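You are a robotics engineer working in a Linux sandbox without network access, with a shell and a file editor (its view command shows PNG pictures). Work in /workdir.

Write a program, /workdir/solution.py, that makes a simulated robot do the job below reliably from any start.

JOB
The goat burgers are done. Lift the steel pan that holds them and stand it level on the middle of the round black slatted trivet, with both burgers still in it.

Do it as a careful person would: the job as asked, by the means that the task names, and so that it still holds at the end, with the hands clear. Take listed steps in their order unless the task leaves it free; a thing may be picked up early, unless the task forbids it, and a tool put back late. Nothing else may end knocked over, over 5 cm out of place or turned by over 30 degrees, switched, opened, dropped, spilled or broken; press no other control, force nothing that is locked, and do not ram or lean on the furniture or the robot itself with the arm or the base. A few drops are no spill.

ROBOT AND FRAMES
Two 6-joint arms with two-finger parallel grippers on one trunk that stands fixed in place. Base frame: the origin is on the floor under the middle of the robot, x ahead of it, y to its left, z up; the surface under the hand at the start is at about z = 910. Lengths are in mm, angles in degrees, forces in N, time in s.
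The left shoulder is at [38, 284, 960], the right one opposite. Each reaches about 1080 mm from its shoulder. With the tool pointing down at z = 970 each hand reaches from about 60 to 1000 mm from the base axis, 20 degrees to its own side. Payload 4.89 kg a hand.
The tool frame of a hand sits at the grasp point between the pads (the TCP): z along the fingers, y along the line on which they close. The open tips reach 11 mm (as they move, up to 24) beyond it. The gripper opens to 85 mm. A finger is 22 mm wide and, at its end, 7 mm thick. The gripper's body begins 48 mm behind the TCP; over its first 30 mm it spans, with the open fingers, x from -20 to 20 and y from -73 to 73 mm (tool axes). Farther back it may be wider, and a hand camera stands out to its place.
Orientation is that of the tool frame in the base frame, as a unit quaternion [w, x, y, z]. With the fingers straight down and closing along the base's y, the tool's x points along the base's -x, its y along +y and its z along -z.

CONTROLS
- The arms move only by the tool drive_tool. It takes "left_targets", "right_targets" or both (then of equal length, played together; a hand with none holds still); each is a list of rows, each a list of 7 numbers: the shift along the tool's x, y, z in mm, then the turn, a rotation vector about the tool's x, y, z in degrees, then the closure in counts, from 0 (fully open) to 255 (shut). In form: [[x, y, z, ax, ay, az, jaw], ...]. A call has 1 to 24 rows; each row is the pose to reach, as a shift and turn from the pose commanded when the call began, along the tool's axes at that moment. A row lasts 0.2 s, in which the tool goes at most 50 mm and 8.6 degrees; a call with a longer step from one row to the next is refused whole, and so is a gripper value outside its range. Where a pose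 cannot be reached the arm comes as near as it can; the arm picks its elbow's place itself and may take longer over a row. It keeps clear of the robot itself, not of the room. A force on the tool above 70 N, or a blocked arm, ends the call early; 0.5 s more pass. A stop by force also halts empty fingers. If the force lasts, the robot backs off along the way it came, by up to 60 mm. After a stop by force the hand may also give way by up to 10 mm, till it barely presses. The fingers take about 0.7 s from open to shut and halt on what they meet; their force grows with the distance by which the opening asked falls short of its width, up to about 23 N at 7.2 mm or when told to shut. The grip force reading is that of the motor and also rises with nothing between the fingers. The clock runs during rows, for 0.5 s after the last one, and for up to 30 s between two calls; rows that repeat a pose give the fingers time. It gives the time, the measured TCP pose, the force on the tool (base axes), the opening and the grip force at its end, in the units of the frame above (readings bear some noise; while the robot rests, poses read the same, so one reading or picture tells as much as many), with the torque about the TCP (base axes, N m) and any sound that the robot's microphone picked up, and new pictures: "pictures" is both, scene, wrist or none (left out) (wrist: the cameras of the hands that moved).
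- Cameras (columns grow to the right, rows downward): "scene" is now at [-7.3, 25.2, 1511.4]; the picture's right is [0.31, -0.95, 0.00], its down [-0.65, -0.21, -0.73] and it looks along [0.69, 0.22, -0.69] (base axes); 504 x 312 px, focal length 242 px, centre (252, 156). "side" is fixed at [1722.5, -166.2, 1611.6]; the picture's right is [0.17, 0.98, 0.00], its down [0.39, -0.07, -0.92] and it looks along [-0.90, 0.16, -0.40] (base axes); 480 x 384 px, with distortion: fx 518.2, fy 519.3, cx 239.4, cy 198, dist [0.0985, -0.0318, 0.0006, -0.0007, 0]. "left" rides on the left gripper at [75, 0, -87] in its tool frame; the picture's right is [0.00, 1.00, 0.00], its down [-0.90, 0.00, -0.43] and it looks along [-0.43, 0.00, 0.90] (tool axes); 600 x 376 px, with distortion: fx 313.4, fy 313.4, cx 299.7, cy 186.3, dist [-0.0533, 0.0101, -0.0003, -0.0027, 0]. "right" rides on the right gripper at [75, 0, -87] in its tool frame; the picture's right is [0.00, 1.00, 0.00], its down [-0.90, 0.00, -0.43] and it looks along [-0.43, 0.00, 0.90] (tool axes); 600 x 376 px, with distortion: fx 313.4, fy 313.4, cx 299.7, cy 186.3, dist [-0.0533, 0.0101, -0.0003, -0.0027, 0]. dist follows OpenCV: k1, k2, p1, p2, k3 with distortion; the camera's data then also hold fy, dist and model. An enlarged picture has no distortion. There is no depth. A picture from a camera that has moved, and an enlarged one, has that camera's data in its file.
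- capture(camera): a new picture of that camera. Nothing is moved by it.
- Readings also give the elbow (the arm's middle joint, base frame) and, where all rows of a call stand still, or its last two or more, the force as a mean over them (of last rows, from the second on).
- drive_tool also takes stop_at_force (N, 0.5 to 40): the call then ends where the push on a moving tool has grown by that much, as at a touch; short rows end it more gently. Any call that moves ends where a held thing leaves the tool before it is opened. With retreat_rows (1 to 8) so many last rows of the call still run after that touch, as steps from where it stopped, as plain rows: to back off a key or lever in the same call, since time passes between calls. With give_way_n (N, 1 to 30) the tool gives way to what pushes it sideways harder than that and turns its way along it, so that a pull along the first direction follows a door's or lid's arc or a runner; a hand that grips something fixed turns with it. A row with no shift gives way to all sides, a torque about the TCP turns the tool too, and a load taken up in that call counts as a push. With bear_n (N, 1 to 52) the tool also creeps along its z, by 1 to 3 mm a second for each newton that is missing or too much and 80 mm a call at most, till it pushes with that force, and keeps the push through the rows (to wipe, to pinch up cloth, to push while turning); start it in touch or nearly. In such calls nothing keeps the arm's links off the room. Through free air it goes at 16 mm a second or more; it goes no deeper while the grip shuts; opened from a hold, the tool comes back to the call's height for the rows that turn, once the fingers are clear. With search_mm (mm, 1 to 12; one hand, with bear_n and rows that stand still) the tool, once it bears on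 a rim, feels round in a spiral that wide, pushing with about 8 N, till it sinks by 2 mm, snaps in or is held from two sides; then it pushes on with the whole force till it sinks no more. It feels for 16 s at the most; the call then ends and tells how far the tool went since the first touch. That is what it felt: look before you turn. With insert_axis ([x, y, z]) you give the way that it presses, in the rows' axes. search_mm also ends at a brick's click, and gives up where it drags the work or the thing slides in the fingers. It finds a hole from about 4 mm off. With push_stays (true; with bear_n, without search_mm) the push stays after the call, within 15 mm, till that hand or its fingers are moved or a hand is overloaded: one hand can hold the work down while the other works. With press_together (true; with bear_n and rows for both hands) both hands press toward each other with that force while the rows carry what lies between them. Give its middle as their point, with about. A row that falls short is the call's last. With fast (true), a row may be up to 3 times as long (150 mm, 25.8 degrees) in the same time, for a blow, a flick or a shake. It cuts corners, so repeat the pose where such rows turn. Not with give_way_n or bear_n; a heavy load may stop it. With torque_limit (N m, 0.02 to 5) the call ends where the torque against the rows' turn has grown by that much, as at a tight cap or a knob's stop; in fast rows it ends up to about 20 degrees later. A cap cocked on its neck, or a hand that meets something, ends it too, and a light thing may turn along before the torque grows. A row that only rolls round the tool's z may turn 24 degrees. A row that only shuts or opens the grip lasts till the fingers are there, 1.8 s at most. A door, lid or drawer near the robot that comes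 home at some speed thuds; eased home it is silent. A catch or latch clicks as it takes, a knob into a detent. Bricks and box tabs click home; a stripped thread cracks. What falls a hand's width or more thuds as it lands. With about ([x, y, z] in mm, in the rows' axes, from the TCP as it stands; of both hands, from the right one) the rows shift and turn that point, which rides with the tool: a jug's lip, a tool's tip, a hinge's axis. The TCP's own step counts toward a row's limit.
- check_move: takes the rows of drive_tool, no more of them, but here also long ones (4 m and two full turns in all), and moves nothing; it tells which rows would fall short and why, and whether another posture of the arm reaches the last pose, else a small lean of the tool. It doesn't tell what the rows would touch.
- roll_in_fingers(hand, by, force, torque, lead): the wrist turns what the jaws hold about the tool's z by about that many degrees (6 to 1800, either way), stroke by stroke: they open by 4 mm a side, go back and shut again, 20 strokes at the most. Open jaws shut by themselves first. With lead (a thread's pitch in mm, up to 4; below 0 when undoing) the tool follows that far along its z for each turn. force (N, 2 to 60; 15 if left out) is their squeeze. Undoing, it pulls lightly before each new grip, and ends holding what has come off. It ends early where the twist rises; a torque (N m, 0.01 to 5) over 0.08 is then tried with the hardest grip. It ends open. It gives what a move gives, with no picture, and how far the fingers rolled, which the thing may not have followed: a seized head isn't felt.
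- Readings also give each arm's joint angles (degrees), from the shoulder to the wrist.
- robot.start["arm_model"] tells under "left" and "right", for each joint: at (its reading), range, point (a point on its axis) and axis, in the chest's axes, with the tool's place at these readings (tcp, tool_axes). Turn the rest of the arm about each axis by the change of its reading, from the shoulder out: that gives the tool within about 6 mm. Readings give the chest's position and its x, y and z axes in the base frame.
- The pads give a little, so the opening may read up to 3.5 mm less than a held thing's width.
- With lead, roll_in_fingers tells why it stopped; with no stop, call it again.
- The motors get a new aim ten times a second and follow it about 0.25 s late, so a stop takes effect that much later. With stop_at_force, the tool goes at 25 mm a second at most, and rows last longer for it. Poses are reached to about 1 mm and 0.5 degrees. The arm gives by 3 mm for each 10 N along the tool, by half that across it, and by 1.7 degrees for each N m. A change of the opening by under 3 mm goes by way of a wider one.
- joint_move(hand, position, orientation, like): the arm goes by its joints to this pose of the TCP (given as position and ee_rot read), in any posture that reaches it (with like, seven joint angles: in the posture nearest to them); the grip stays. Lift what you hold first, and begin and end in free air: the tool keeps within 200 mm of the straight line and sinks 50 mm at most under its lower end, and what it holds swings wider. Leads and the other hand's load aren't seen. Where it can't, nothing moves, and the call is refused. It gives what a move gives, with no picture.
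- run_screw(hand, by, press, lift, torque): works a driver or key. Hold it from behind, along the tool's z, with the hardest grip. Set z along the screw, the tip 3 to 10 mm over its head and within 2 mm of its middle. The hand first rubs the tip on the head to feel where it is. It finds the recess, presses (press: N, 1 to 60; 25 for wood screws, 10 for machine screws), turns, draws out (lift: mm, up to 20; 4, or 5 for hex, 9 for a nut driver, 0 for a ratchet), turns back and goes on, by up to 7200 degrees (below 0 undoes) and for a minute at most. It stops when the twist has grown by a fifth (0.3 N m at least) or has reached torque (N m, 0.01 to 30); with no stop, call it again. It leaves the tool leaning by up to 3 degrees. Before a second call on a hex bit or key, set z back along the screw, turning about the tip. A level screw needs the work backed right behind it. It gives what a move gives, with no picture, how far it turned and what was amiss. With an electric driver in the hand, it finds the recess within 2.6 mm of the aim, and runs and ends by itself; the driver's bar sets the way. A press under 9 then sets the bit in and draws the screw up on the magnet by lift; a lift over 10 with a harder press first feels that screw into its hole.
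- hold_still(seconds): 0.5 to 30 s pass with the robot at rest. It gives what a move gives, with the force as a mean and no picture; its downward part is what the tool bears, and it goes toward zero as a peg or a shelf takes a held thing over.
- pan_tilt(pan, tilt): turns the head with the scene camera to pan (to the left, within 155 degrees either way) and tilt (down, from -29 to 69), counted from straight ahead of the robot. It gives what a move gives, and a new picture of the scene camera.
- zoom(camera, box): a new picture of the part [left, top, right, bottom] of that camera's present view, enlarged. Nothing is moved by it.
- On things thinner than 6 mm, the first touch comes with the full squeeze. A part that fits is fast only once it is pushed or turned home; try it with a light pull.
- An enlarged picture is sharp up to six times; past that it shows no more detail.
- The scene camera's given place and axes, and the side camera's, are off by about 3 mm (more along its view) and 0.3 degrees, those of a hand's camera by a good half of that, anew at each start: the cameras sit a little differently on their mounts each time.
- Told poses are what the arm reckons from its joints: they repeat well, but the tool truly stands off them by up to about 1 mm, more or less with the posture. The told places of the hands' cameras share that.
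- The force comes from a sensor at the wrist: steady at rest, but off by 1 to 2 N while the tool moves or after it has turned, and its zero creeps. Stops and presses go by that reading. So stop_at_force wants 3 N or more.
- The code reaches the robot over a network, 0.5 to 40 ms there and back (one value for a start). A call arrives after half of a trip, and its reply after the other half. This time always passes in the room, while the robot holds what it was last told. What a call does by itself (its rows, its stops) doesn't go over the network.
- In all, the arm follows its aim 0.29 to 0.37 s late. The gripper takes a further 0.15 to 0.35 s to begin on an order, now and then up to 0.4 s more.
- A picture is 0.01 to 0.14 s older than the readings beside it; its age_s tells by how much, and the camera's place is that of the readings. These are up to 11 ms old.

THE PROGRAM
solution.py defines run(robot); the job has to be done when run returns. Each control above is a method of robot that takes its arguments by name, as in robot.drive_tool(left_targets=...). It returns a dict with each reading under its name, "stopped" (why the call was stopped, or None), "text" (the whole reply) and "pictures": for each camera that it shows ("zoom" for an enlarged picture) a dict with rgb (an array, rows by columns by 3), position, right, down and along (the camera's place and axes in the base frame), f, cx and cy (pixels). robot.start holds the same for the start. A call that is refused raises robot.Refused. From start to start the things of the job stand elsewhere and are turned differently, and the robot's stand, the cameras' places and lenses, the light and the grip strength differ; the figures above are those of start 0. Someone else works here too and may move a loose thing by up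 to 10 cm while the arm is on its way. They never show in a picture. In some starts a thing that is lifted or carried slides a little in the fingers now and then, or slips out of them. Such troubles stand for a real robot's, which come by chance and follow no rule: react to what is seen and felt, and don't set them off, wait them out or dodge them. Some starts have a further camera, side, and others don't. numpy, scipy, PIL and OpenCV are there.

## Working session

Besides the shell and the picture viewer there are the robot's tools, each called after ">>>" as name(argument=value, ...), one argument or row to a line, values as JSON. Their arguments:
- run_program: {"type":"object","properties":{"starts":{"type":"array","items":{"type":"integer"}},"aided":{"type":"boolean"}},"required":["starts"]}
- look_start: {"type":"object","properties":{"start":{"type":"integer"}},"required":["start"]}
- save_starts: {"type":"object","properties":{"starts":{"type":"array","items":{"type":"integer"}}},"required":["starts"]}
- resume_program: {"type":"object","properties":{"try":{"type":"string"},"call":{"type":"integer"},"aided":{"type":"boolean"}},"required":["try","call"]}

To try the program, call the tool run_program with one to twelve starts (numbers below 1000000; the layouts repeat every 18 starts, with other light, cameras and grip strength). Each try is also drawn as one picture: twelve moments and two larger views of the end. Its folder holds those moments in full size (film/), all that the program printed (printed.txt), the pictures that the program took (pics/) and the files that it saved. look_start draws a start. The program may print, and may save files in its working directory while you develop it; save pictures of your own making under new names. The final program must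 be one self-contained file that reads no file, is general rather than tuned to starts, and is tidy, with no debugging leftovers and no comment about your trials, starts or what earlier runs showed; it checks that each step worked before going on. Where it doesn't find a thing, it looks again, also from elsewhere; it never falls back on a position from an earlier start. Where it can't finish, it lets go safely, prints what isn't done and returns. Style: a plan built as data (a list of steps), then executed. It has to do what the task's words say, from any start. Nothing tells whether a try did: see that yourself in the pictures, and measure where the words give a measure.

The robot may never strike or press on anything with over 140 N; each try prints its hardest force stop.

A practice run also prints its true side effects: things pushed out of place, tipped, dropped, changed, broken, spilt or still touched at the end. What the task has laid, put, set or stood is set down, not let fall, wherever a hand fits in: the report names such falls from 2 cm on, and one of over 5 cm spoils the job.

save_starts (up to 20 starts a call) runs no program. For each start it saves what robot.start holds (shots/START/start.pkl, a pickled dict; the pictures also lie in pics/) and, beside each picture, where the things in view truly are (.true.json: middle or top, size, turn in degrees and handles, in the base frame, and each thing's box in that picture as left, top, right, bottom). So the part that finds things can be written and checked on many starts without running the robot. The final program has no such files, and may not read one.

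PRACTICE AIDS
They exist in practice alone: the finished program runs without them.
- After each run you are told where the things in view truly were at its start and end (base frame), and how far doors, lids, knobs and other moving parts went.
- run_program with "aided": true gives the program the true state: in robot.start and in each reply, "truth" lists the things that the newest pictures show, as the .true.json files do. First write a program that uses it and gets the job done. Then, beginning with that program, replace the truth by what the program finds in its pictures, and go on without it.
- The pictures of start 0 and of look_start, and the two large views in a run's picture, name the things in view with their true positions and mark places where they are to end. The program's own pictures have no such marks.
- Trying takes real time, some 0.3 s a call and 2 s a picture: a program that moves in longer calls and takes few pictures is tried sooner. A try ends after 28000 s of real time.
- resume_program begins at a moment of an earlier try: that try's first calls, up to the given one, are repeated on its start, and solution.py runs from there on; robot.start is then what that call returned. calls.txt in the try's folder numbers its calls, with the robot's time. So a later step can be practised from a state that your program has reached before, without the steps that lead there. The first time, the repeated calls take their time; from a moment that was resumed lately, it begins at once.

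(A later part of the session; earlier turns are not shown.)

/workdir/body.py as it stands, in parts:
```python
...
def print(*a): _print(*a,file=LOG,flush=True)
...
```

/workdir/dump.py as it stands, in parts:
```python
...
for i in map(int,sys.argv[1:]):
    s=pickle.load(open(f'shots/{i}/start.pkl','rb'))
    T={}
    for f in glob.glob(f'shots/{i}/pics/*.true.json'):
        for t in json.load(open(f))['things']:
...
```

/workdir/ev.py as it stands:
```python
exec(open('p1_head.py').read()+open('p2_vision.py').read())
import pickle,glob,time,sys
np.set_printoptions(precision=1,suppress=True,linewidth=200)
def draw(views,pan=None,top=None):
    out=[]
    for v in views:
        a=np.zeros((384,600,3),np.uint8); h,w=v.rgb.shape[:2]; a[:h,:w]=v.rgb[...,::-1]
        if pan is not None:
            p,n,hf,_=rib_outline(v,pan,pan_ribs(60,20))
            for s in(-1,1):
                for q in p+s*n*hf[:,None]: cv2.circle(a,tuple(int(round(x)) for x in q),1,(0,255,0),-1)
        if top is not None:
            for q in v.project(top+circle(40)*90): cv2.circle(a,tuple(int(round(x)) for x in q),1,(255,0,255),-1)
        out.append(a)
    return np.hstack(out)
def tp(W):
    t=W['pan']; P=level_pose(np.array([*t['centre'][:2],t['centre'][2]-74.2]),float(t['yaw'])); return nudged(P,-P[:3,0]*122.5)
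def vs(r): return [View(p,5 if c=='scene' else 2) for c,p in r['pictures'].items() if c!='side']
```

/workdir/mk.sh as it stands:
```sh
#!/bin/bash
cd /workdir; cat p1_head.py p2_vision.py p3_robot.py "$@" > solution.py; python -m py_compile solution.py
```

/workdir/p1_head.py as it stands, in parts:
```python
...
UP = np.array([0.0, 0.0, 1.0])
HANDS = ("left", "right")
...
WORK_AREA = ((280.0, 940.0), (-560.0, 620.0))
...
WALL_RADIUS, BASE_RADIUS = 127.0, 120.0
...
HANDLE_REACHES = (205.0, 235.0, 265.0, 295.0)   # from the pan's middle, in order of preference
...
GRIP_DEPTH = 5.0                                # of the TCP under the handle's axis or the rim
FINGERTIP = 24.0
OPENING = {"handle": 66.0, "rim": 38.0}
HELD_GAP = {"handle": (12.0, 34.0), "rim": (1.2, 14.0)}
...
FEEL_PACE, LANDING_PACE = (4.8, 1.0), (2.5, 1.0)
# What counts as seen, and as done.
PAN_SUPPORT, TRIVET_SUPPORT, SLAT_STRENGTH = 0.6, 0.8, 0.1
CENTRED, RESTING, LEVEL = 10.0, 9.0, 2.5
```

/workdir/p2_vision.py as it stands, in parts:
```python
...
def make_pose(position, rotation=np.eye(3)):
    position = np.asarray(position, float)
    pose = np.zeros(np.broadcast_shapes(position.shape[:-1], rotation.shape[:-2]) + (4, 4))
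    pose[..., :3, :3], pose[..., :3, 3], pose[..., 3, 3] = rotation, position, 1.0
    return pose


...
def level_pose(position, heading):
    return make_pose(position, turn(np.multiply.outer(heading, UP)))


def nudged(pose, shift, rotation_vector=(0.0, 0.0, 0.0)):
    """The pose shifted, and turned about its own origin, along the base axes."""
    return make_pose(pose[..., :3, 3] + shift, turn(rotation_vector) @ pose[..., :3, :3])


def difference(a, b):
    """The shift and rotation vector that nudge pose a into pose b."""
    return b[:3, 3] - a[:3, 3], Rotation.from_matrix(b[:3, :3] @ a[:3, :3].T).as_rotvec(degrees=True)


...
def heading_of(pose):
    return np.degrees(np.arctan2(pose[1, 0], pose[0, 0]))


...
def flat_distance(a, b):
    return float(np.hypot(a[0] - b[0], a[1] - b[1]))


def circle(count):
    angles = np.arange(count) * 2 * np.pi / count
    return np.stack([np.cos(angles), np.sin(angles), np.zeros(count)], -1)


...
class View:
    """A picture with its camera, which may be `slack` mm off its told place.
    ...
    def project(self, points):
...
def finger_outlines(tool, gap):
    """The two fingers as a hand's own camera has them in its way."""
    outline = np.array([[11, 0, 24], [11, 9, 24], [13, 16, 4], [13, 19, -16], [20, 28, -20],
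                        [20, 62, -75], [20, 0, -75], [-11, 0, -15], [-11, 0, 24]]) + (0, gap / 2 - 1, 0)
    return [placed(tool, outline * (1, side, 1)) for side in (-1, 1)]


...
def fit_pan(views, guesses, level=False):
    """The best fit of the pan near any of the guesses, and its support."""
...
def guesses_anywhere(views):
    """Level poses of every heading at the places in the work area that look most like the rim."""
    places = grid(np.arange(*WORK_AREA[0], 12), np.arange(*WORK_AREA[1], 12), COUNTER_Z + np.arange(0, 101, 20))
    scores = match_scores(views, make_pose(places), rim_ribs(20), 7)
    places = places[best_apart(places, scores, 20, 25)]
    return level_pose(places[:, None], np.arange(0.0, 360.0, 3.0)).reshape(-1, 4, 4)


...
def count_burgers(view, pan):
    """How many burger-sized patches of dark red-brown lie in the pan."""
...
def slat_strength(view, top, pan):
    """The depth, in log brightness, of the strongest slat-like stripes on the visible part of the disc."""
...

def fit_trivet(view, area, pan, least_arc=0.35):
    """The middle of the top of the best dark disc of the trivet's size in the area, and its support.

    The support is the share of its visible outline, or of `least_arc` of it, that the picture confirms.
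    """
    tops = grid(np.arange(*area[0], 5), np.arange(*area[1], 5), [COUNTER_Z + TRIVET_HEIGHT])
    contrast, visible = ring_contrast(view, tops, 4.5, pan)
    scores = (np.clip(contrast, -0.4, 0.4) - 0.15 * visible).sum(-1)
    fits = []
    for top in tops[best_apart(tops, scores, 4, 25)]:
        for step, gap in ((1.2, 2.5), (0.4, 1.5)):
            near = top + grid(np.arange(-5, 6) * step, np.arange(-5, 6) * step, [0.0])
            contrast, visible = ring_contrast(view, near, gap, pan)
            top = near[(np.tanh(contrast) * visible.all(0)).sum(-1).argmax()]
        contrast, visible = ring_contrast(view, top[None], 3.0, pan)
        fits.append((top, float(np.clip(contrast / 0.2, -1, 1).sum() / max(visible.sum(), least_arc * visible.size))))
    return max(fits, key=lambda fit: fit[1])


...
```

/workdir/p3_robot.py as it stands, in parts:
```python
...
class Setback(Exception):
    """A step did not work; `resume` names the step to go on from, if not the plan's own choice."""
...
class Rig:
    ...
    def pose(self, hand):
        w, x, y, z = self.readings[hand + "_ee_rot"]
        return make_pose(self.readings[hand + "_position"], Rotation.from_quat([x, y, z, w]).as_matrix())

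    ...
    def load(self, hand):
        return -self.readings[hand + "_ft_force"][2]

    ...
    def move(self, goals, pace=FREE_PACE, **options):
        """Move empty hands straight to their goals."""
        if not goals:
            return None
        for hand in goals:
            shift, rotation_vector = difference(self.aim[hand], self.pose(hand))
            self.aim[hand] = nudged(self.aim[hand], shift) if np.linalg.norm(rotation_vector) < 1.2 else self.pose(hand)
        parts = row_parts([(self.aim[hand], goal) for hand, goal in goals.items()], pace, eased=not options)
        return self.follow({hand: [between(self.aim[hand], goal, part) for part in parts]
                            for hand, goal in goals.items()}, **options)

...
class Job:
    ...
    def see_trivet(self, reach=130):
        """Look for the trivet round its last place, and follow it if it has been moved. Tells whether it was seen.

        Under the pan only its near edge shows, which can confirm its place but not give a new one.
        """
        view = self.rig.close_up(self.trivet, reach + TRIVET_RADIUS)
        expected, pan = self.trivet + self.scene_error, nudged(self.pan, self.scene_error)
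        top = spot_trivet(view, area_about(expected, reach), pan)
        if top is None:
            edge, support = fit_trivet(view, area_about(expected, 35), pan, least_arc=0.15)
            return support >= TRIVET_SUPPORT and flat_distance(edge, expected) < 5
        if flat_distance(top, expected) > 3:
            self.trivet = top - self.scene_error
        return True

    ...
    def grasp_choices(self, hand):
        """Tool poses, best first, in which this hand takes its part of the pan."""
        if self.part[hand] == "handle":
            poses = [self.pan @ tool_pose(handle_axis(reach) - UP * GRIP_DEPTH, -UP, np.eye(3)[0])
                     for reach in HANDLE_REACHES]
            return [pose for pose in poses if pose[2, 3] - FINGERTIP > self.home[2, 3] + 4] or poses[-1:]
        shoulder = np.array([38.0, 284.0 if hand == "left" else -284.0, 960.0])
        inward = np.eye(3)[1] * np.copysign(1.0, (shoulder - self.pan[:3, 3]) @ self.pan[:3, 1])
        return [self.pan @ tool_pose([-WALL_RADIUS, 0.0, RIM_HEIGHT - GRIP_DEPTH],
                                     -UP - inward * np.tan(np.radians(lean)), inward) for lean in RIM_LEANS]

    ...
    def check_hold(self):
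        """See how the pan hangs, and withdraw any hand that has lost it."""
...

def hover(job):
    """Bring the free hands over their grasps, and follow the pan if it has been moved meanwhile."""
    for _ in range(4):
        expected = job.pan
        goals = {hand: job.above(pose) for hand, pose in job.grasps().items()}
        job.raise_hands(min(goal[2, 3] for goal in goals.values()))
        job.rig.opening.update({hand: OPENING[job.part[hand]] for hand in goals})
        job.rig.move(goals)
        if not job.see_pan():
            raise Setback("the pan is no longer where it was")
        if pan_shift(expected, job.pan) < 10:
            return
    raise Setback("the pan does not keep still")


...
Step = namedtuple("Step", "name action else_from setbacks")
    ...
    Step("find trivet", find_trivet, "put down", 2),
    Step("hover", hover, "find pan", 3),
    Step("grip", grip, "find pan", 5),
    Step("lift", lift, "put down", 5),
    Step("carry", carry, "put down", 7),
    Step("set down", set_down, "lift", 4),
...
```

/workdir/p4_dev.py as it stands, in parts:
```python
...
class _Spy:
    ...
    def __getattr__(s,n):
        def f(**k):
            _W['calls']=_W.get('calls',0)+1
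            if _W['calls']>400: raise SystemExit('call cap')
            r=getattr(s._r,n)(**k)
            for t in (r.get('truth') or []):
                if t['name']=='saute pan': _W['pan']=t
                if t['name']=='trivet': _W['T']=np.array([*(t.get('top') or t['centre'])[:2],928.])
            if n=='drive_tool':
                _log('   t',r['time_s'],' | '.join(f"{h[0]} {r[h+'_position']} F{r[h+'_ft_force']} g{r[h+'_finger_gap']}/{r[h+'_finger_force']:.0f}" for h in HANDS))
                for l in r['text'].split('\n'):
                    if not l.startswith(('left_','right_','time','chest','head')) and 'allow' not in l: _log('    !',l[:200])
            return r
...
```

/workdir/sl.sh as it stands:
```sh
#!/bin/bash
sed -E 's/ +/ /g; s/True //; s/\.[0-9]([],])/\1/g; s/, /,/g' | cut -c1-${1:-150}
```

View /workdir/runs/007_start9/film.png

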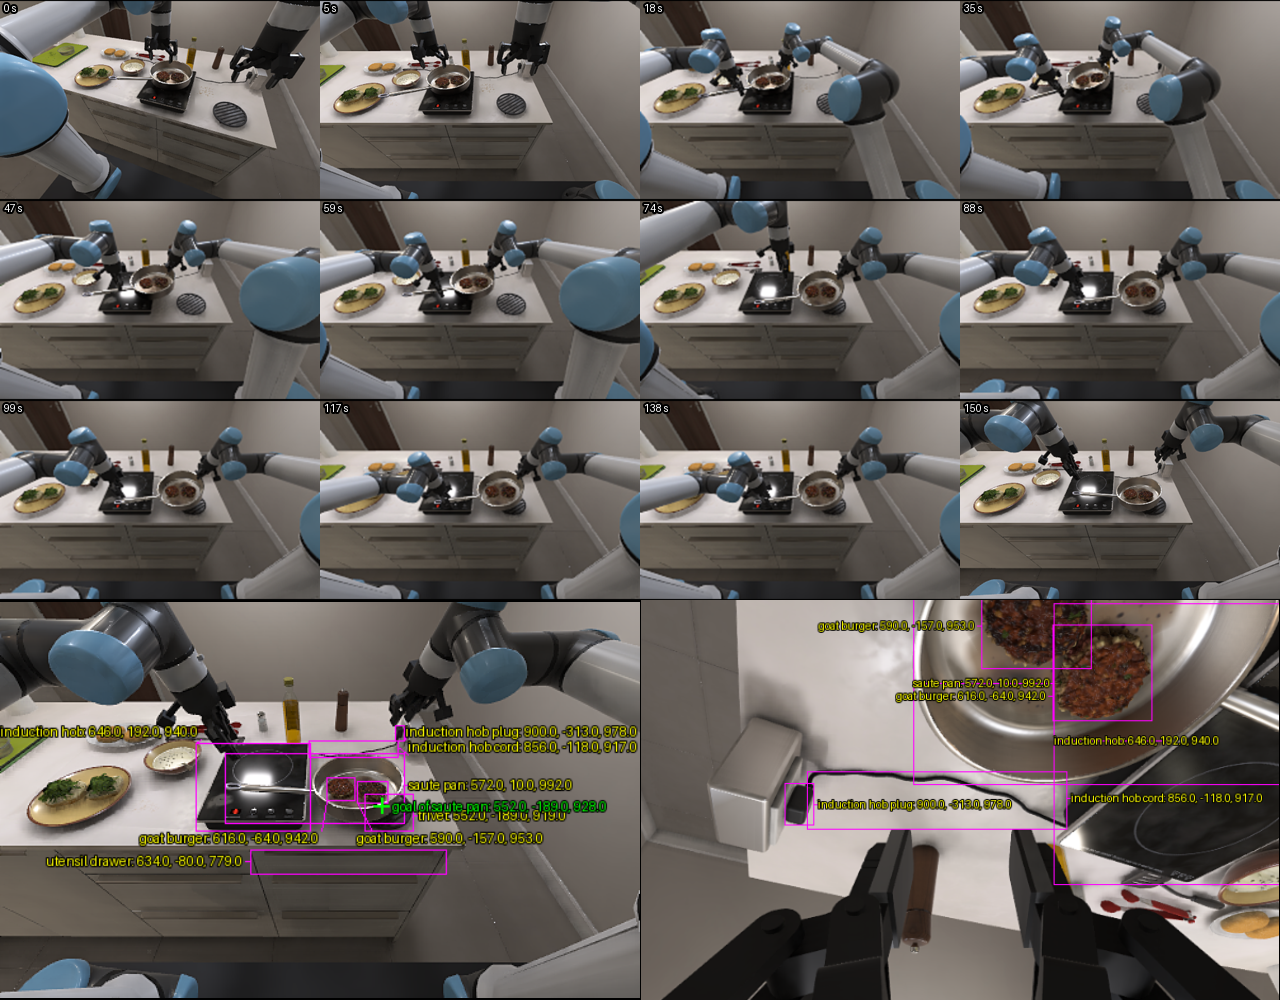

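```bash
cd /workdir && cat runs/007_start11/log.txt | ./sl.sh 140; grep -A14 "STEP set down" runs/007_start12/log.txt | ./sl.sh 140;  grep "trivet#" runs/007_start{6,12}/log.txt -h| ./sl.sh 140
```

```text
STEP put down
STEP find pan
 pan#1 [635.8 245.8 969] h137.3 t0.7 moved 1.8 sup 0.97 slide [] 1.2s ERR [ 2. -0.8 -2] 137.0 0
STEP find trivet
 trivet#2 [ 609. -102.4 928. ] 1.00 slat 0.11
 t 7.6 l [402,251,1297] F[-0,0,0] g85.3/0 | r [568,-103,1198] F[0,-0,0] g85.3/0
 trivet#3 [ 610.6 -101.6 928. ] 1.00 slat 0.26
 trivet#4 [ 610.6 -102.4 928. ] 1.00 slat 0.14
STEP hover
 t 10.7 l [483,386,1145] F[1,0,-1] g66.3/0 | r [726,161,1135] F[-0,-0,-2] g38.0/0
 pan#5 [633.9 245.9 971] h137.6 t0.5 moved 3.9 sup 0.98 slide [] 1.2s ERR [ 0. -1. 0.] 137.0 0
STEP grip
 t 16.9 l [482,383,1049] F[0,-0,-0] g66.3/0 | r [727,159,1036] F[0,-0,0] g38.0/0
 pan#6 [634. 248.3 969] h137.9 t0.4 moved 3.4 sup 0.88 slide [] 1.2s ERR [-0.2 0.8 -2. ] 137.0 0
 t 20.1 l [482,383,1049] F[4,1,-0] g24.4/29 | r [727,159,1036] F[-1,0,0] g5.7/28
STEP lift
 t 21.9 l [483,383,1082] F[1,0,-9] g24.4/28 | r [728,160,1066] F[-1,-0,-7] g5.7/28
 pan#7 [ 634.9 247.6 1001] h138.4 t0.1 moved 2.3 sup 0.77 slide [2,1] 1.2s ERR [ 0.3 0.8 -1] 138.0 0
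STEP carry
 t 25.2 l [498,316,1082] F[0,2,-8] g24.4/29 | r [708,59,1067] F[-0,-0,-7] g5.7/28
 pan#8 [ 628.4 159. 1002] h129.8 t0.4 moved 2.7 sup 0.81 slide [2,0] 0.0s ERR [-1.4 0.3 -1] 129.0 0
 trivet#9 [ 610.4 -102.4 928. ] 0.98 slat 0.13
 t 27.6 l [517,246,1082] F[1,0,-8] g24.4/29 | r [687,-38,1067] F[-0,-0,-6] g5.7/28
 pan#10 [ 621.6 71.1 1002] h121.2 t0.3 moved 2.0 sup 0.82 slide [3,0] 0.0s ERR [-1.2 0.1 -1] 121.0 0
 trivet#11 [ 610.4 -102.8 928. ] 1.00 slat 0.15
 t 29.9 l [537,173,1082] F[1,1,-10] g24.4/29 | r [666,-132,1067] F[-1,0,-6] g5.7/28
 pan#12 [ 614.9 -15.4 1002] h112.7 t0.2 moved 2.2 sup 0.81 slide [2,-0] 0.0s ERR [-1.5 0.7 -1] 113.0 1
 trivet#13 [ 610.4 -102.8 928. ] 0.97 slat 0.12
 t 32.2 l [559,95,1082] F[1,2,-10] g24.4/28 | r [646,-224,1066] F[-0,-0,-5] g5.7/28
 pan#14 [ 611.1 -102. 1002] h105.1 t0.1 moved 1.1 sup 0.78 slide [2,-0] 0.0s ERR [-1.7 0.3 -0] 105.0 1
 trivet#15 [ 601. -105.2 928. ] 0.97 slat 0.13
 t 33.5 l [549,92,1081] F[2,1,-10] g24.4/29 | r [635,-227,1065] F[-0,0,-5] g5.7/28
 pan#16 [ 600.3 -104.9 1002. ] h104.8 t0.2 moved 0.9 sup 0.77 slide [1,-0] 0.0s ERR [-1.8 0.6 -0] 105.0 1
 trivet#17 [ 601.8 -105.8 928. ] 1.00 slat 0.00
 trivet#18 [ 601.8 -105.8 928. ] 1.00 slat 0.00 least_arc
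STEP set down
 t 36.9 l [549,93,1024] F[1,1,-7] g24.4/29 | r [635,-227,1007] F[-1,-1,-8] g5.7/29
 pan#19 [ 602. -104.4 943] h105.2 t0.1 moved 1.7 sup 0.80 slide [2,-0] 0.0s ERR [-1.2 -0.1 -1] 105.0 1
 t 39.4 l [550,93,1009] F[1,1,-7] g24.4/29 | r [635,-227,993] F[-1,-1,-5] g5.2/28
 ! stopped in row 9 (right hand): the force on the tool changed by as much as was asked; the commanded pose now lies on the row's line,as fa
 t 40.4 l [550,93,1008] F[2,1,-7] g24.4/29 | r [635,-227,993] F[-2,1,-3] g5.7/28
 t 41.4 l [549,92,1007] F[2,2,-7] g24.4/29 | r [635,-227,993] F[-1,-0,-2] g5.7/28
 t 42.4 l [550,93,1007] F[2,1,-6] g24.4/29 | r [635,-227,993] F[-0,-0,-2] g5.7/28
 t 43.4 l [550,93,1006] F[2,0,-3] g24.4/29 | r [635,-227,993] F[0,-1,-1] g5.7/28
 t 44.4 l [550,93,1006] F[0,0,-0] g24.4/29 | r [634,-227,993] F[-2,-1,-0] g5.7/28
 pan#20 [ 602.1 -105.3 928. ] h105.1 t0.7 moved 3.4 sup 0.80 slide [2,-0] 0.0s ERR [-0.8 -0.2 -1] 105.0 0
STEP let go
 t 46.8 l [550,93,1007] F[0,-0,-1] g65.5/0 | r [635,-227,992] F[0,0,0] g38.0/0
 t 48.8 l [549,94,1100] F[0,0,-1] g65.5/0 | r [635,-226,1092] F[0,0,-0] g38.0/0
 t 50.2 l [549,94,1188] F[-0,0,-1] g65.5/0 | r [635,-225,1188] F[0,-0,0] g38.0/0
STEP check pan
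 pan#21 [ 603.2 -105.7 928] h105.1 t0.5 moved 1.9 sup 0.94 slide [] 1.2s ERR [ 0. -0.9 0] 105.0 0
STEP check burgers
STEP set down
 t 41.7 l [602,80,1024] F[1,3,-7] g24.4/35 | r [692,-240,1008] F[-0,-4,-7] g5.6/34
 pan#22 [ 656.1 -116.4 943] h105.4 t0.2 moved 2.5 sup 0.77 slide [2,0] 0.0s ERR [-1.3 1.6 -0] 105.0 1
 t 44.1 l [604,80,1010] F[0,3,-7] g24.4/35 | r [692,-241,994] F[-1,-3,-6] g5.2/33
 ! stopped in row 9 (left hand): the force on the tool changed by as much as was asked; the commanded pose now lies on the row's line,as far
 t 45.2 l [604,80,1010] F[0,3,-7] g24.4/34 | r [691,-240,994] F[-0,-3,-5] g5.6/34
 t 46.3 l [603,80,1009] F[0,3,-6] g24.4/35 | r [691,-240,994] F[-1,-3,-4] g5.6/34
 t 47.4 l [604,81,1008] F[0,7,-4] g24.4/35 | r [692,-240,994] F[-1,-3,-1] g5.6/33
 t 48.5 l [604,80,1007] F[0,6,-3] g24.4/35 | r [692,-240,994] F[0,-3,-1] g5.6/34
 t 49.6 l [603,80,1007] F[1,5,-2] g24.4/35 | r [691,-240,994] F[-0,-4,-2] g5.6/34
 pan#23 [ 656.6 -117.2 927] h104.8 t0.7 moved 4.9 sup 0.78 slide [4,1] 1.2s ERR [-0.3 2.2 -1] 105.0 0
STEP let go
 t 52.7 l [603,80,1004] F[-0,-0,0] g65.6/0 | r [691,-240,990] F[0,0,0] g38.0/0
 t 54.8 l [603,81,1105] F[-0,0,-0] g65.6/0 | r [690,-239,1090] F[-0,0,0] g38.0/0
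 t 56.3 l [603,81,1186] F[-0,-0,-0] g65.6/0 | r [691,-238,1186] F[0,0,-0] g38.0/0
 trivet#2 [ 520.4 -168. 928. ] 1.00 slat 0.21
 trivet#3 [ 527.8 -171.8 928. ] 1.00 slat 0.27
 trivet#4 [ 521.4 -168.4 928. ] 1.00 slat 0.43
 trivet#9 [ 521.6 -168.4 928. ] 0.96 slat 0.44
 trivet#11 [ 521.6 -168.8 928. ] 0.96 slat 0.45
 trivet#13 [ 521.2 -169.2 928. ] 1.00 slat 0.37
 trivet#15 [ 520.8 -168.8 928. ] 1.00 slat 0.23
 trivet#17 [ 519.6 -168.8 928. ] 1.00 slat 0.00
 trivet#18 [ 519.6 -168.8 928. ] 1.00 slat 0.00 least_arc
 trivet#2 [ 651.2 -118. 928. ] 1.00 slat 0.19
 trivet#3 [ 659. -115.2 928. ] 1.00 slat 0.24
 trivet#4 [ 652.8 -118.4 928. ] 0.99 slat 0.30
 trivet#9 [ 653. -118. 928.] 0.98 slat 0.25
 trivet#11 [ 653. -118. 928.] 0.97 slat 0.26
 trivet#13 [ 653.4 -118. 928. ] 0.95 slat 0.21
 trivet#15 [ 644. -120.4 928. ] 0.99 slat 0.08
 trivet#16 [ 644. -120.4 928. ] 0.99 slat 0.08 least_arc
 trivet#18 [ 653.4 -118. 928. ] 0.95 slat 0.16
 trivet#20 [ 653.4 -117.6 928. ] 0.94 slat 0.09
 trivet#21 [ 653.4 -117.6 928. ] 0.94 slat 0.09 least_arc
```

```bash
cd /workdir && cat > showt.py <<'EOF'
from ev import *
ims=[]
for f in sys.argv[1:]:
    x=pickle.load(open(f,'rb')); v=View(x['pic'],5); top=x['res'][0]
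    c=v.project(top[None])[0]; R=np.abs(v.project(top+circle(16)*120)-c).max(); k=200/R
    M=np.array([[k,0,200-k*c[0]],[0,k,170-k*c[1]]]); a=cv2.warpAffine(np.asarray(x['pic']['rgb'])[...,::-1],M,(400,340),flags=cv2.INTER_CUBIC)
    for t,col in ((top,(255,0,255)),(x['truth'],(0,255,0))):
        if t is not None:
            for q in v.project(t+circle(24)*90): cv2.circle(a,tuple(int(round(z)) for z in M@[*q,1]),1,col,-1)
    ims.append(a); print(np.asarray(x['pic']['rgb']).shape)
while len(ims)%3: ims.append(ims[0]*0)
cv2.imwrite('m1.png',np.vstack([np.hstack(ims[i:i+3]) for i in range(0,len(ims),3)]))
EOF
python showt.py runs/007_start11/s{04,15}_trivet.pkl runs/007_start12/s{04,15}_trivet.pkl runs/007_start6/s17_trivet.pkl runs/007_start9/s03_trivet.pkl
```

```text
(312, 504, 3)
(312, 504, 3)
(312, 504, 3)
(312, 504, 3)
(312, 504, 3)
(376, 600, 3)
```

View /workdir/m1.png

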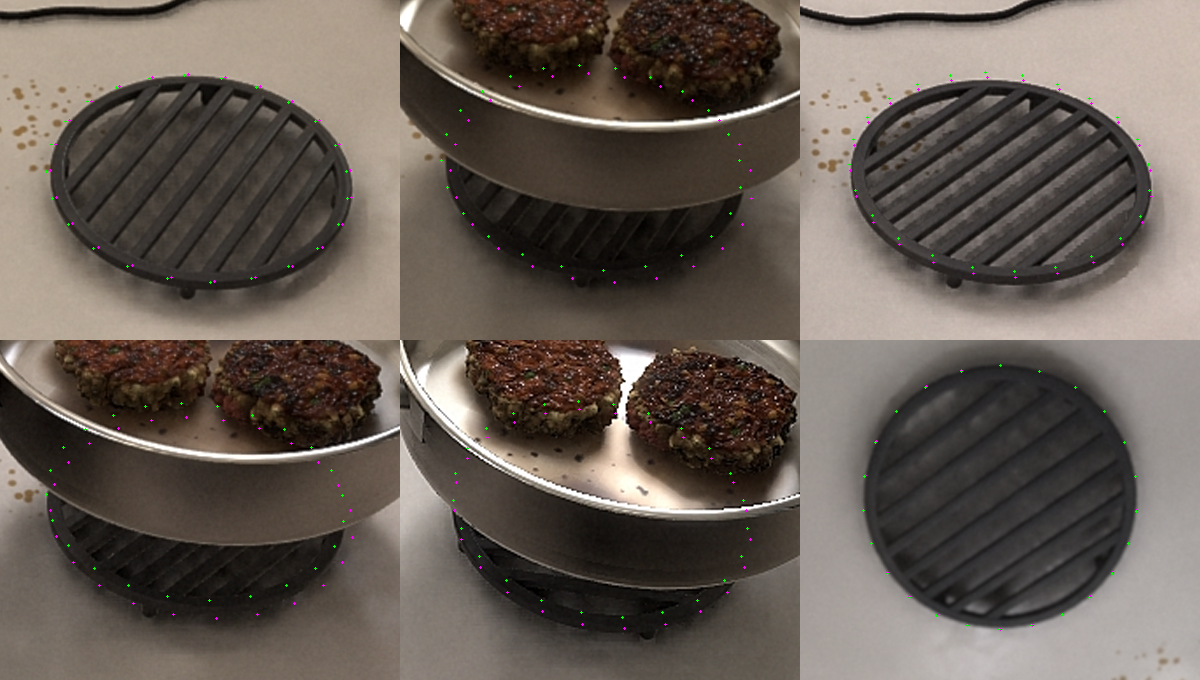

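>>> save_starts(
  starts=[500,501,502,503,504,505,506,507,508,509,510,511,512,513,514,515,516,517,518,519],
)

```text
shots/500: start.pkl, pics/000_scene.true.json, pics/000_right.true.json, pics/000_left.true.json, pics/000_side.true.json
shots/501: start.pkl, pics/000_scene.true.json, pics/000_right.true.json, pics/000_left.true.json, pics/000_side.true.json
shots/502: start.pkl, pics/000_scene.true.json, pics/000_right.true.json, pics/000_left.true.json, pics/000_side.true.json
shots/503: start.pkl, pics/000_scene.true.json, pics/000_right.true.json, pics/000_left.true.json, pics/000_side.true.json
shots/504: start.pkl, pics/000_scene.true.json, pics/000_right.true.json, pics/000_left.true.json, pics/000_side.true.json
shots/505: start.pkl, pics/000_scene.true.json, pics/000_right.true.json, pics/000_left.true.json, pics/000_side.true.json
shots/506: start.pkl, pics/000_scene.true.json, pics/000_right.true.json, pics/000_left.true.json, pics/000_side.true.json
shots/507: start.pkl, pics/000_scene.true.json, pics/000_right.true.json, pics/000_left.true.json, pics/000_side.true.json
shots/508: start.pkl, pics/000_scene.true.json, pics/000_right.true.json, pics/000_left.true.json, pics/000_side.true.json
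shots/509: start.pkl, pics/000_scene.true.json, pics/000_right.true.json, pics/000_left.true.json, pics/000_side.true.json
shots/510: start.pkl, pics/000_scene.true.json, pics/000_right.true.json, pics/000_left.true.json, pics/000_side.true.json
shots/511: start.pkl, pics/000_scene.true.json, pics/000_right.true.json, pics/000_left.true.json, pics/000_side.true.json
shots/512: start.pkl, pics/000_scene.true.json, pics/000_right.true.json, pics/000_left.true.json, pics/000_side.true.json
shots/513: start.pkl, pics/000_scene.true.json, pics/000_right.true.json, pics/000_left.true.json, pics/000_side.true.json
shots/514: start.pkl, pics/000_scene.true.json, pics/000_right.true.json, pics/000_left.true.json, pics/000_side.true.json
shots/515: start.pkl, pics/000_scene.true.json, pics/000_right.true.json, pics/000_left.true.json, pics/000_side.true.json
shots/516: start.pkl, pics/000_scene.true.json, pics/000_right.true.json, pics/000_left.true.json, pics/000_side.true.json
shots/517: start.pkl, pics/000_scene.true.json, pics/000_right.true.json, pics/000_left.true.json, pics/000_side.true.json
shots/518: start.pkl, pics/000_scene.true.json, pics/000_right.true.json, pics/000_left.true.json, pics/000_side.true.json
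shots/519: start.pkl, pics/000_scene.true.json, pics/000_right.true.json, pics/000_left.true.json, pics/000_side.true.json
```

```bash
cd /workdir && cat t2.py; ls shots/500 shots/500/pics | head -30
```

```text
from ev import *
ab=lambda T,r:[(x-r,x+r+1) for x in T[:2]]
print('global: err sup slat | false sup slat')
for d in sorted(glob.glob('runs/005_*')):
  o=[]
  for tag,c in(('head','scene'),('start','right'),('start','left'),('survey','right')):
    _,r,W=pickle.load(open(glob.glob(f'{d}/d*_{tag}.pkl')[0],'rb')); v=View(r['pictures'][c],3); T=W['T']
    top,s=fit_trivet(v,WORK_AREA,tp(W)); o.append('%3.0f %.2f %.2f'%(flat_distance(top,T),s,slat_strength(v,top,tp(W))))
    if tag=='head':
      top,s=fit_trivet(v,(WORK_AREA[0],(T[1]+60,620)),tp(W)); o.append('F %.2f %.2f'%(s,slat_strength(v,top,tp(W))))
  for tag in('carry3','carry4'):
    _,r,W=pickle.load(open(glob.glob(f'{d}/d*_{tag}.pkl')[0],'rb')); v=View(r['pictures']['scene'],3)
    top,s=fit_trivet(v,ab(T,130),tp(W)); o.append('%3.0f %.2f'%(flat_distance(top,T),s))
    if tag=='carry3': T=top
  top,s=fit_trivet(v,ab(T,0),tp(W),.15); o.append('L %3.0f %.2f'%(flat_distance(top,T),s))
  o.append('off %.2f'%max(fit_trivet(v,ab(T+e,0),tp(W),.15)[1] for e in circle(8)*25))
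  print(d[9:].ljust(8),' |'.join(o))
for f in('8/s03','8/s06','8/s15','8/s17','13/s15','13/s17','13/s21'):
    x=pickle.load(open(f'runs/006_start{f}_trivet.pkl','rb')); v=View(x['pic'],5); T=np.mean(x['area'],1)
    a=fit_trivet(v,x['area'],x['pan']); b=fit_trivet(v,ab(T,0),x['pan'],.15)
    print(f,x['truth'],a[0],round(a[1],2),round(slat_strength(v,a[0],x['pan']),2),b[0],round(b[1],2),ring_contrast(v,b[0][None],3,x['pan'])[1].sum())
ims=[]
for f,g in(('8/s01',(85,85)),('8/s08',(66,38)),('8/s12',(24.5,5.5)),('13/s331',(23,38)),('13/s327',(23,3))):
    x=pickle.load(open(f'runs/006_start{f}_pan.pkl','rb'))
    V=[View(*x['pics'][0])]+[View(*p,finger_outlines(x['tcp'][h],k)) for p,h,k in zip(x['pics'][1:],HANDS,g)]
    P,o=refine_pan(V,x['pan'],False); rs=np.random.default_rng(1); bad=[]
    for k in range(40):
        Q,oo=refine_pan(V,nudged(P,rs.normal(size=3)*14,rs.normal(size=3)*4),False); bad.append((np.linalg.norm(placed(Q,pan_ribs(8,3).middle)-placed(P,pan_ribs(8,3).middle),axis=1).max(),pan_support(V,Q,oo)))
    bad=np.array(bad); print(f,round(pan_support(V,P,o),2),[round(float(bad[bad[:,0]>t,1].max()),2) for t in(8,15,30)])
    if len(ims)<3: ims.append((V[1].rgb*(V[1].clear[...,None])+(1-V[1].clear[...,None])*(V[1].rgb*.7+(70,0,0)))[...,::-1])
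cv2.imwrite('m1.png',cv2.resize(np.hstack(ims),None,fx=.7,fy=.7).astype(np.uint8))
shots/500:
pics
start.pkl

shots/500/pics:
000_left.json
000_left.png
000_left.true.json
000_right.json
000_right.png
000_right.true.json
000_scene.json
000_scene.png
000_scene.true.json
000_side.json
000_side.png
000_side.true.json
```

```bash
cd /workdir && cat > t3.py <<'EOF'
from ev import *
import json
from multiprocessing import Pool
def job(d):
    r=pickle.load(open(d+'/start.pkl','rb')); W={}
    for f in glob.glob(d+'/pics/*.true.json'):
        j=json.load(open(f)); j=j if isinstance(j,list) else j.get('things') or j.get('truth') or list(j.values())[0]
        for t in j:
            if t['name']=='saute pan': W['pan']=t
            if t['name']=='trivet': W['T']=np.array([*(t.get('top') or t['centre'])[:2],928.])
    def ps(h):
        w,x,y,z=r[h+'_ee_rot']; return make_pose(r[h+'_position'],Rotation.from_quat([x,y,z,w]).as_matrix())
    V=[View(r['pictures']['scene'],5)]+[View(r['pictures'][h],2,finger_outlines(ps(h),85)) for h in HANDS]
    P,s=fit_pan(V,guesses_anywhere(V)); o=['pan %3.0f %.2f'%(np.linalg.norm(P[:3,3]-tp(W)[:3,3]),s)]; T=W['T']
    for v in V:
        top,s=fit_trivet(v,WORK_AREA,P,.65); o.append('%3.0f %.2f %.2f'%(flat_distance(top,T),s,slat_strength(v,top,P)))
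    top,s=fit_trivet(V[0],(WORK_AREA[0],(T[1]+60,620)),P,.65); o.append('F %.2f %.2f'%(s,slat_strength(V[0],top,P)))
    return d[6:].ljust(4)+'|'.join(o).replace('0.','.')+' b'+''.join(str(count_burgers(v,P)) for v in V)
cv2.setNumThreads(1)
for l in Pool(4).map(job,sorted(glob.glob('shots/*'),key=lambda d:int(d[6:]))): print(l)
EOF
OMP_NUM_THREADS=1 python t3.py
```

```text
0   pan   1 .94|  5 1.00 .21|776 .39 .08|  6 1.00 .09|F .58 .07 b222
1   pan   3 .91|  9 1.00 .24|426 .60 .07|  1 1.00 .24|F .59 .09 b222
2   pan   3 .94|  2 1.00 .28|  2 1.00 .33|  2 1.00 .25|F .56 .08 b222
3   pan   5 .95|  9 1.00 .21|  6 .97 .34|  5 1.00 .33|F .57 .06 b222
4   pan   3 .96|  2 1.00 .35|  2 .64 .38|  4 1.00 .32|F .57 .09 b222
5   pan   2 .95|  1 1.00 .27|  1 1.00 .36|  7 1.00 .29|F .62 .07 b222
6   pan   4 .96|  8 1.00 .23|424 .63 .07|  3 1.00 .22|F .60 .08 b221
7   pan   3 .94|  0 1.00 .14|  2 1.00 .29|  4 1.00 .20|F .63 .06 b222
8   pan   5 .95|  1 1.00 .20|  4 .79 .33|  1 1.00 .36|F .52 .07 b222
9   pan   3 .94|  2 .99 .29|  8 .61 .33|  1 1.00 .14|F .50 .06 b222
10  pan   4 .97|  6 1.00 .27|  1 1.00 .33|  3 .97 .21|F .53 .06 b222
11  pan   3 .95|  3 1.00 .10|  2 1.00 .24|  2 1.00 .19|F .60 .06 b222
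12  pan   3 .95|  6 1.00 .20|  5 .49 .33|  2 1.00 .17|F .62 .07 b222
13  pan   1 .96|  1 1.00 .18|  2 1.00 .33|  2 1.00 .32|F .56 .06 b222
14  pan   6 .94|  8 1.00 .13|  9 .51 .00|  2 1.00 .15|F .53 .05 b222
15  pan   3 .88|  6 1.00 .19|  4 .67 .32|  1 1.00 .20|F .59 .06 b222
16  pan   3 .96|  5 1.00 .21|  6 .44 .00|  1 1.00 .36|F .57 .06 b222
17  pan   2 .95|  6 1.00 .22|  4 .73 .38|  2 1.00 .15|F .64 .05 b222
500 pan   5 .96|  4 1.00 .16|  3 .54 .35|  3 1.00 .15|F .54 .09 b222
501 pan   2 .93|  4 1.00 .19|429 .54 .06|  3 1.00 .21|F .60 .06 b222
502 pan   3 .96|  4 .99 .20|807 .55 .07|  4 1.00 .23|F .52 .04 b222
503 pan   2 .97|  0 .98 .33|  0 .83 .37|  1 1.00 .15|F .59 .08 b222
504 pan   2 .92|  4 1.00 .21|  2 1.00 .26|  2 1.00 .13|F .63 .07 b222
505 pan   6 .95|  5 .99 .27|  4 .99 .35|  1 1.00 .28|F .56 .07 b222
506 pan   3 .92|  9 1.00 .26|363 .56 .06|  4 1.00 .22|F .64 .04 b212
507 pan   3 .95|  7 1.00 .28|578 .33 .11|  7 1.00 .29|F .62 .04 b222
508 pan   6 .92|  3 1.00 .23|  1 .88 .38|  3 1.00 .28|F .64 .06 b222
509 pan   3 .92|  6 1.00 .19|  4 .72 .40|  2 1.00 .27|F .73 .05 b222
510 pan   1 .93|  2 1.00 .23|430 .56 .08|  3 1.00 .32|F .56 .08 b222
511 pan   5 .96|  4 1.00 .12|  3 .85 .37|  2 1.00 .28|F .58 .16 b222
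512 pan   4 .91|  1 1.00 .19|  6 .85 .32|  4 1.00 .30|F .57 .05 b222
513 pan   4 .95|  7 1.00 .22|458 .58 .07|  2 1.00 .12|F .62 .07 b222
514 pan   2 .94|  5 1.00 .28|  2 1.00 .36|  3 1.00 .20|F .57 .07 b220
515 pan   1 .95|  3 1.00 .13|  2 .96 .24|  1 1.00 .19|F .64 .07 b222
516 pan   2 .92|  9 1.00 .19|  1 .78 .28|  1 1.00 .23|F .57 .09 b222
517 pan   1 .92|  3 1.00 .20|  2 .69 .39|  2 1.00 .33|F .55 .05 b222
518 pan   2 .95|  7 1.00 .17|445 .47 .07|  2 1.00 .20|F .56 .05 b222
519 pan   3 .94|  8 1.00 .30|  2 .68 .38|  3 1.00 .19|F .53 .10 b222
```

```bash
cd /workdir && cat > sub.py <<'EOF'
def sub(path, pairs):
    s=open(path).read()
    for a,b in pairs:
        assert s.count(a)==1,(path,a,s.count(a))
        s=s.replace(a,b)
    open(path,'w').write(s)
EOF
python - <<'EOF'
from sub import sub
sub('p1_head.py',[
("0.6, 0.8, 0.1","0.6, 0.8, 0.06"),
("FINGERTIP = 24.0\n","HOB_ROOM = 32.0                                 # of the TCP, so that the fingertips stay off the hob\n"),
])
sub('p2_vision.py',[("least_arc=0.35","least_arc=0.65")])
sub('p3_robot.py',[
("flat_distance(edge, expected) < 5","flat_distance(edge, expected) < 14"),
("Under the pan only its near edge shows, which can confirm its place but not give a new one.",
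 "Under the pan only its near edge shows, in shadow, which can confirm its place but not give a new one."),
("""        if flat_distance(top, expected) > 3:""","""        if flat_distance(top, expected) > 4:"""),
("""            return [pose for pose in poses if pose[2, 3] - FINGERTIP > self.home[2, 3] + 4] or poses[-1:]
""","""            lacking = [self.home[2, 3] + HOB_ROOM - pose[2, 3] for pose in poses]
            return [nudged(pose, UP * max(lack, 0.0)) for pose, lack in zip(poses, lacking) if lack < 8]
"""),
("""        \"\"\"Move empty hands straight to their goals.\"\"\"
        if not goals:
            return None
        for hand in goals:
            shift, rotation_vector = difference(self.aim[hand], self.pose(hand))
            self.aim[hand] = nudged(self.aim[hand], shift) if np.linalg.norm(rotation_vector) < 1.2 else self.pose(hand)
""","""        \"\"\"Move hands straight to their goals, the empty ones from where they are measured to be.\"\"\"
        if not goals:
            return None
        for hand in filter(self.opening.get, goals):
            shift, rotation_vector = difference(self.aim[hand], self.pose(hand))
            self.aim[hand] = nudged(self.aim[hand], shift) if np.linalg.norm(rotation_vector) < 1.2 else self.pose(hand)
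"""),
("""def hover(job):""","""def free_handle(job):
    \"\"\"If the pan hangs by its rim with the handle down on the hob, lower the rim so that the handle comes up.\"\"\"
    hand = {part: hand for hand, part in job.part.items()}
    if list(job.holding) != [hand["rim"]] or len(job.grasp_choices(hand["handle"])) == len(HANDLE_REACHES):
        return
    for _ in range(3):
        heel = make_pose([BASE_RADIUS, 0.0, 0.0])
        level = level_pose((job.pan @ heel)[:3, 3], heading_of(job.pan)) @ np.linalg.inv(heel)
        aim = job.rig.aim[hand["rim"]]
        goal = make_pose((level @ np.linalg.inv(job.pan) @ aim)[:3, 3], aim[:3, :3])
        job.rig.move({hand["rim"]: goal}, FEEL_PACE, stop_at_force=6)
        job.check_hold()
        if job.grasp_choices(hand["handle"]):
            return
    raise Setback("the handle lies too low for the fingers")


def hover(job):"""),
("""    Step("hover", hover, "find pan", 3),
""","""    Step("free handle", free_handle, "put down", 2),
    Step("hover", hover, "put down", 3),
"""),
("""Step("grip", grip, "find pan", 5)""","""Step("grip", grip, "put down", 4)"""),
("""Step("lift", lift, "put down", 5)""","""Step("lift", lift, "put down", 8)"""),
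("""Step("carry", carry, "put down", 7)""","""Step("carry", carry, "put down", 10)"""),
])
EOF
./mk.sh p4_dev.py && echo ok
```

```text
ok
```

>>> run_program(
  starts=[9,13,11],
  aided=true,
)

```text
start 9: the program ran to its end; ended at 56 s after 73 calls; force stops 0; side effects: none; picture: runs/009_start9/film.png
truly, at the start (base frame, mm): saute pan middle [593.0, 280.0, 1045.0], turned 137.0 degrees; trivet top [552.0, -189.0, 928.0], turned -54.0 degrees; induction hob minus key middle [488.0, 187.0, 971.0], slid to -0.0 (shut 0.0, open 2.0); induction hob plus key middle [488.0, 137.0, 971.0], slid to -0.0 (shut 0.0, open 2.0); induction hob power key middle [488.0, 87.0, 971.0], slid to -0.0 (shut 0.0, open 2.0); goat burger middle [679.0, 245.0, 991.0]; goat burger middle [701.0, 154.0, 991.0]; induction hob middle [646.0, 192.0, 940.0], turned 90.0 degrees; trivet middle [552.0, -189.0, 919.0], turned -54.0 degrees; lid middle [935.0, 112.0, 1157.0], turned 85.0 degrees; dip spoon middle [726.0, 476.0, 949.0], turned -138.0 degrees
truly, at the end (base frame, mm): saute pan middle [518.0, -70.0, 1002.0], turned 105.0 degrees; trivet top [552.0, -189.0, 928.0], turned -54.0 degrees; induction hob power key middle [488.0, 87.0, 971.0], slid to -0.0 (shut 0.0, open 2.0); induction hob plus key middle [488.0, 137.0, 971.0], slid to -0.0 (shut 0.0, open 2.0); goat burger middle [541.0, -235.0, 948.0]; induction hob minus key middle [488.0, 187.0, 971.0], slid to -0.0 (shut 0.0, open 2.0); goat burger middle [572.0, -146.0, 948.0]; trivet middle [552.0, -189.0, 919.0], turned -54.0 degrees; induction hob middle [646.0, 192.0, 940.0], turned 90.0 degrees; induction hob plug middle [900.0, -313.0, 978.0], turned -180.0 degrees; induction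 hob cord middle [856.0, -118.0, 917.0]; utensil drawer middle [634.0, -80.0, 779.0], slid to 0.0 (shut 0.0, open 420.0)
truly, parts that move: induction hob minus key slides from 0 (shut) to 2 (open) mm: -0 at the start, -0 to -0 on the way, -0 at the end; induction hob plus key slides from 0 (shut) to 2 (open) mm: -0 at the start, -0 to -0 on the way, -0 at the end; induction hob power key slides from 0 (shut) to 2 (open) mm: -0 at the start, -0 to -0 on the way, -0 at the end; cutlery drawer slides from 0 (shut) to 420 (open) mm: 0 at the start, 0 to 0 on the way, 0 at the end; utensil drawer slides from 0 (shut) to 420 (open) mm: 0 at the start, 0 to 0 on the way, 0 at the end
Done: the pan stands 3 mm from the trivet's middle, -2 mm from its top and tilted by 0.2 degrees, with both burgers in it.

start 13: the program ran to its end; ended at 66 s after 85 calls; force stops 0; side effects: none; picture: runs/009_start13/film.png
truly, at the start (base frame, mm): saute pan middle [493.0, 330.0, 1045.0], turned 137.0 degrees; trivet top [492.0, -54.0, 928.0], turned 70.0 degrees; induction hob minus key middle [388.0, 237.0, 971.0], slid to -0.0 (shut 0.0, open 2.0); induction hob plus key middle [388.0, 187.0, 971.0], slid to -0.0 (shut 0.0, open 2.0); induction hob power key middle [388.0, 137.0, 971.0], slid to -0.0 (shut 0.0, open 2.0); goat burger middle [579.0, 295.0, 991.0]; goat burger middle [601.0, 204.0, 991.0]; induction hob middle [546.0, 242.0, 940.0], turned 90.0 degrees; trivet middle [492.0, -54.0, 919.0], turned 70.0 degrees; lid middle [835.0, 162.0, 1157.0], turned 85.0 degrees
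truly, at the end (base frame, mm): saute pan middle [463.0, 64.0, 1002.0], turned 105.0 degrees; trivet top [492.0, -54.0, 928.0], turned 70.0 degrees; induction hob power key middle [388.0, 137.0, 971.0], slid to -0.0 (shut 0.0, open 2.0); induction hob plus key middle [388.0, 187.0, 971.0], slid to -0.0 (shut 0.0, open 2.0); induction hob minus key middle [388.0, 237.0, 971.0], slid to -0.0 (shut 0.0, open 2.0); goat burger middle [485.0, -101.0, 948.0]; induction hob middle [546.0, 242.0, 940.0], turned 90.0 degrees; goat burger middle [516.0, -12.0, 948.0]; trivet middle [492.0, -54.0, 919.0], turned 70.0 degrees; induction hob plug middle [800.0, -263.0, 978.0], turned -180.0 degrees; induction hob cord middle [756.0, -68.0, 917.0]; lid middle [835.0, 162.0, 1157.0], turned 85.0 degrees; oil bottle middle [835.0, 162.0, 1036.0], turned 85.0 degrees; utensil drawer middle [534.0, -30.0, 779.0], slid to 0.0 (shut 0.0, open 420.0)
truly, parts that move: induction hob minus key slides from 0 (shut) to 2 (open) mm: -0 at the start, -0 to -0 on the way, -0 at the end; induction hob plus key slides from 0 (shut) to 2 (open) mm: -0 at the start, -0 to -0 on the way, -0 at the end; induction hob power key slides from 0 (shut) to 2 (open) mm: -0 at the start, -0 to -0 on the way, -0 at the end; utensil drawer slides from 0 (shut) to 420 (open) mm: 0 at the start, 0 to 0 on the way, 0 at the end; cutlery drawer slides from 0 (shut) to 420 (open) mm: 0 at the start, 0 to 0 on the way, 0 at the end
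At the step 'lift', the pan is out of the left hand; going on from 'find pan'.
Done: the pan stands 1 mm from the trivet's middle, +1 mm from its top and tilted by 0.2 degrees, with both burgers in it.

start 11: the program ran to its end; ended at 50 s after 71 calls; force stops 0; side effects: none; picture: runs/009_start11/film.png
truly, at the start (base frame, mm): saute pan middle [543.0, 330.0, 1045.0], turned 137.0 degrees; trivet top [610.0, -100.0, 928.0], turned -32.0 degrees; induction hob minus key middle [438.0, 237.0, 971.0], slid to -0.0 (shut 0.0, open 2.0); induction hob plus key middle [438.0, 187.0, 971.0], slid to -0.0 (shut 0.0, open 2.0); induction hob power key middle [438.0, 137.0, 971.0], slid to -0.0 (shut 0.0, open 2.0); goat burger middle [629.0, 295.0, 991.0]; trivet middle [610.0, -100.0, 919.0], turned -32.0 degrees; goat burger middle [651.0, 204.0, 991.0]; induction hob middle [596.0, 242.0, 940.0], turned 90.0 degrees
truly, at the end (base frame, mm): saute pan middle [581.0, 17.0, 1002.0], turned 105.0 degrees; trivet top [610.0, -100.0, 928.0], turned -32.0 degrees; induction hob power key middle [438.0, 137.0, 971.0], slid to -0.0 (shut 0.0, open 2.0); goat burger middle [604.0, -148.0, 948.0]; induction hob plus key middle [438.0, 187.0, 971.0], slid to -0.0 (shut 0.0, open 2.0); induction hob middle [596.0, 242.0, 940.0], turned 90.0 degrees; induction hob minus key middle [438.0, 237.0, 971.0], slid to -0.0 (shut 0.0, open 2.0); goat burger middle [635.0, -59.0, 948.0]; trivet middle [610.0, -100.0, 919.0], turned -32.0 degrees; induction hob plug middle [850.0, -263.0, 978.0], turned -180.0 degrees; lid middle [885.0, 162.0, 1157.0], turned 85.0 degrees; induction hob cord middle [806.0, -68.0, 917.0]; oil bottle middle [885.0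, 162.0, 1036.0], turned 85.0 degrees; utensil drawer middle [584.0, -30.0, 779.0], slid to 0.0 (shut 0.0, open 420.0); pepper mill middle [990.0, -40.0, 1000.0], turned 90.0 degrees
truly, parts that move: induction hob minus key slides from 0 (shut) to 2 (open) mm: -0 at the start, -0 to -0 on the way, -0 at the end; induction hob plus key slides from 0 (shut) to 2 (open) mm: -0 at the start, -0 to -0 on the way, -0 at the end; induction hob power key slides from 0 (shut) to 2 (open) mm: -0 at the start, -0 to -0 on the way, -0 at the end; utensil drawer slides from 0 (shut) to 420 (open) mm: 0 at the start, 0 to 0 on the way, 0 at the end; cutlery drawer slides from 0 (shut) to 420 (open) mm: 0 at the start, 0 to 0 on the way, 0 at the end
Done: the pan stands 2 mm from the trivet's middle, +1 mm from its top and tilted by 0.5 degrees, with both burgers in it.
```

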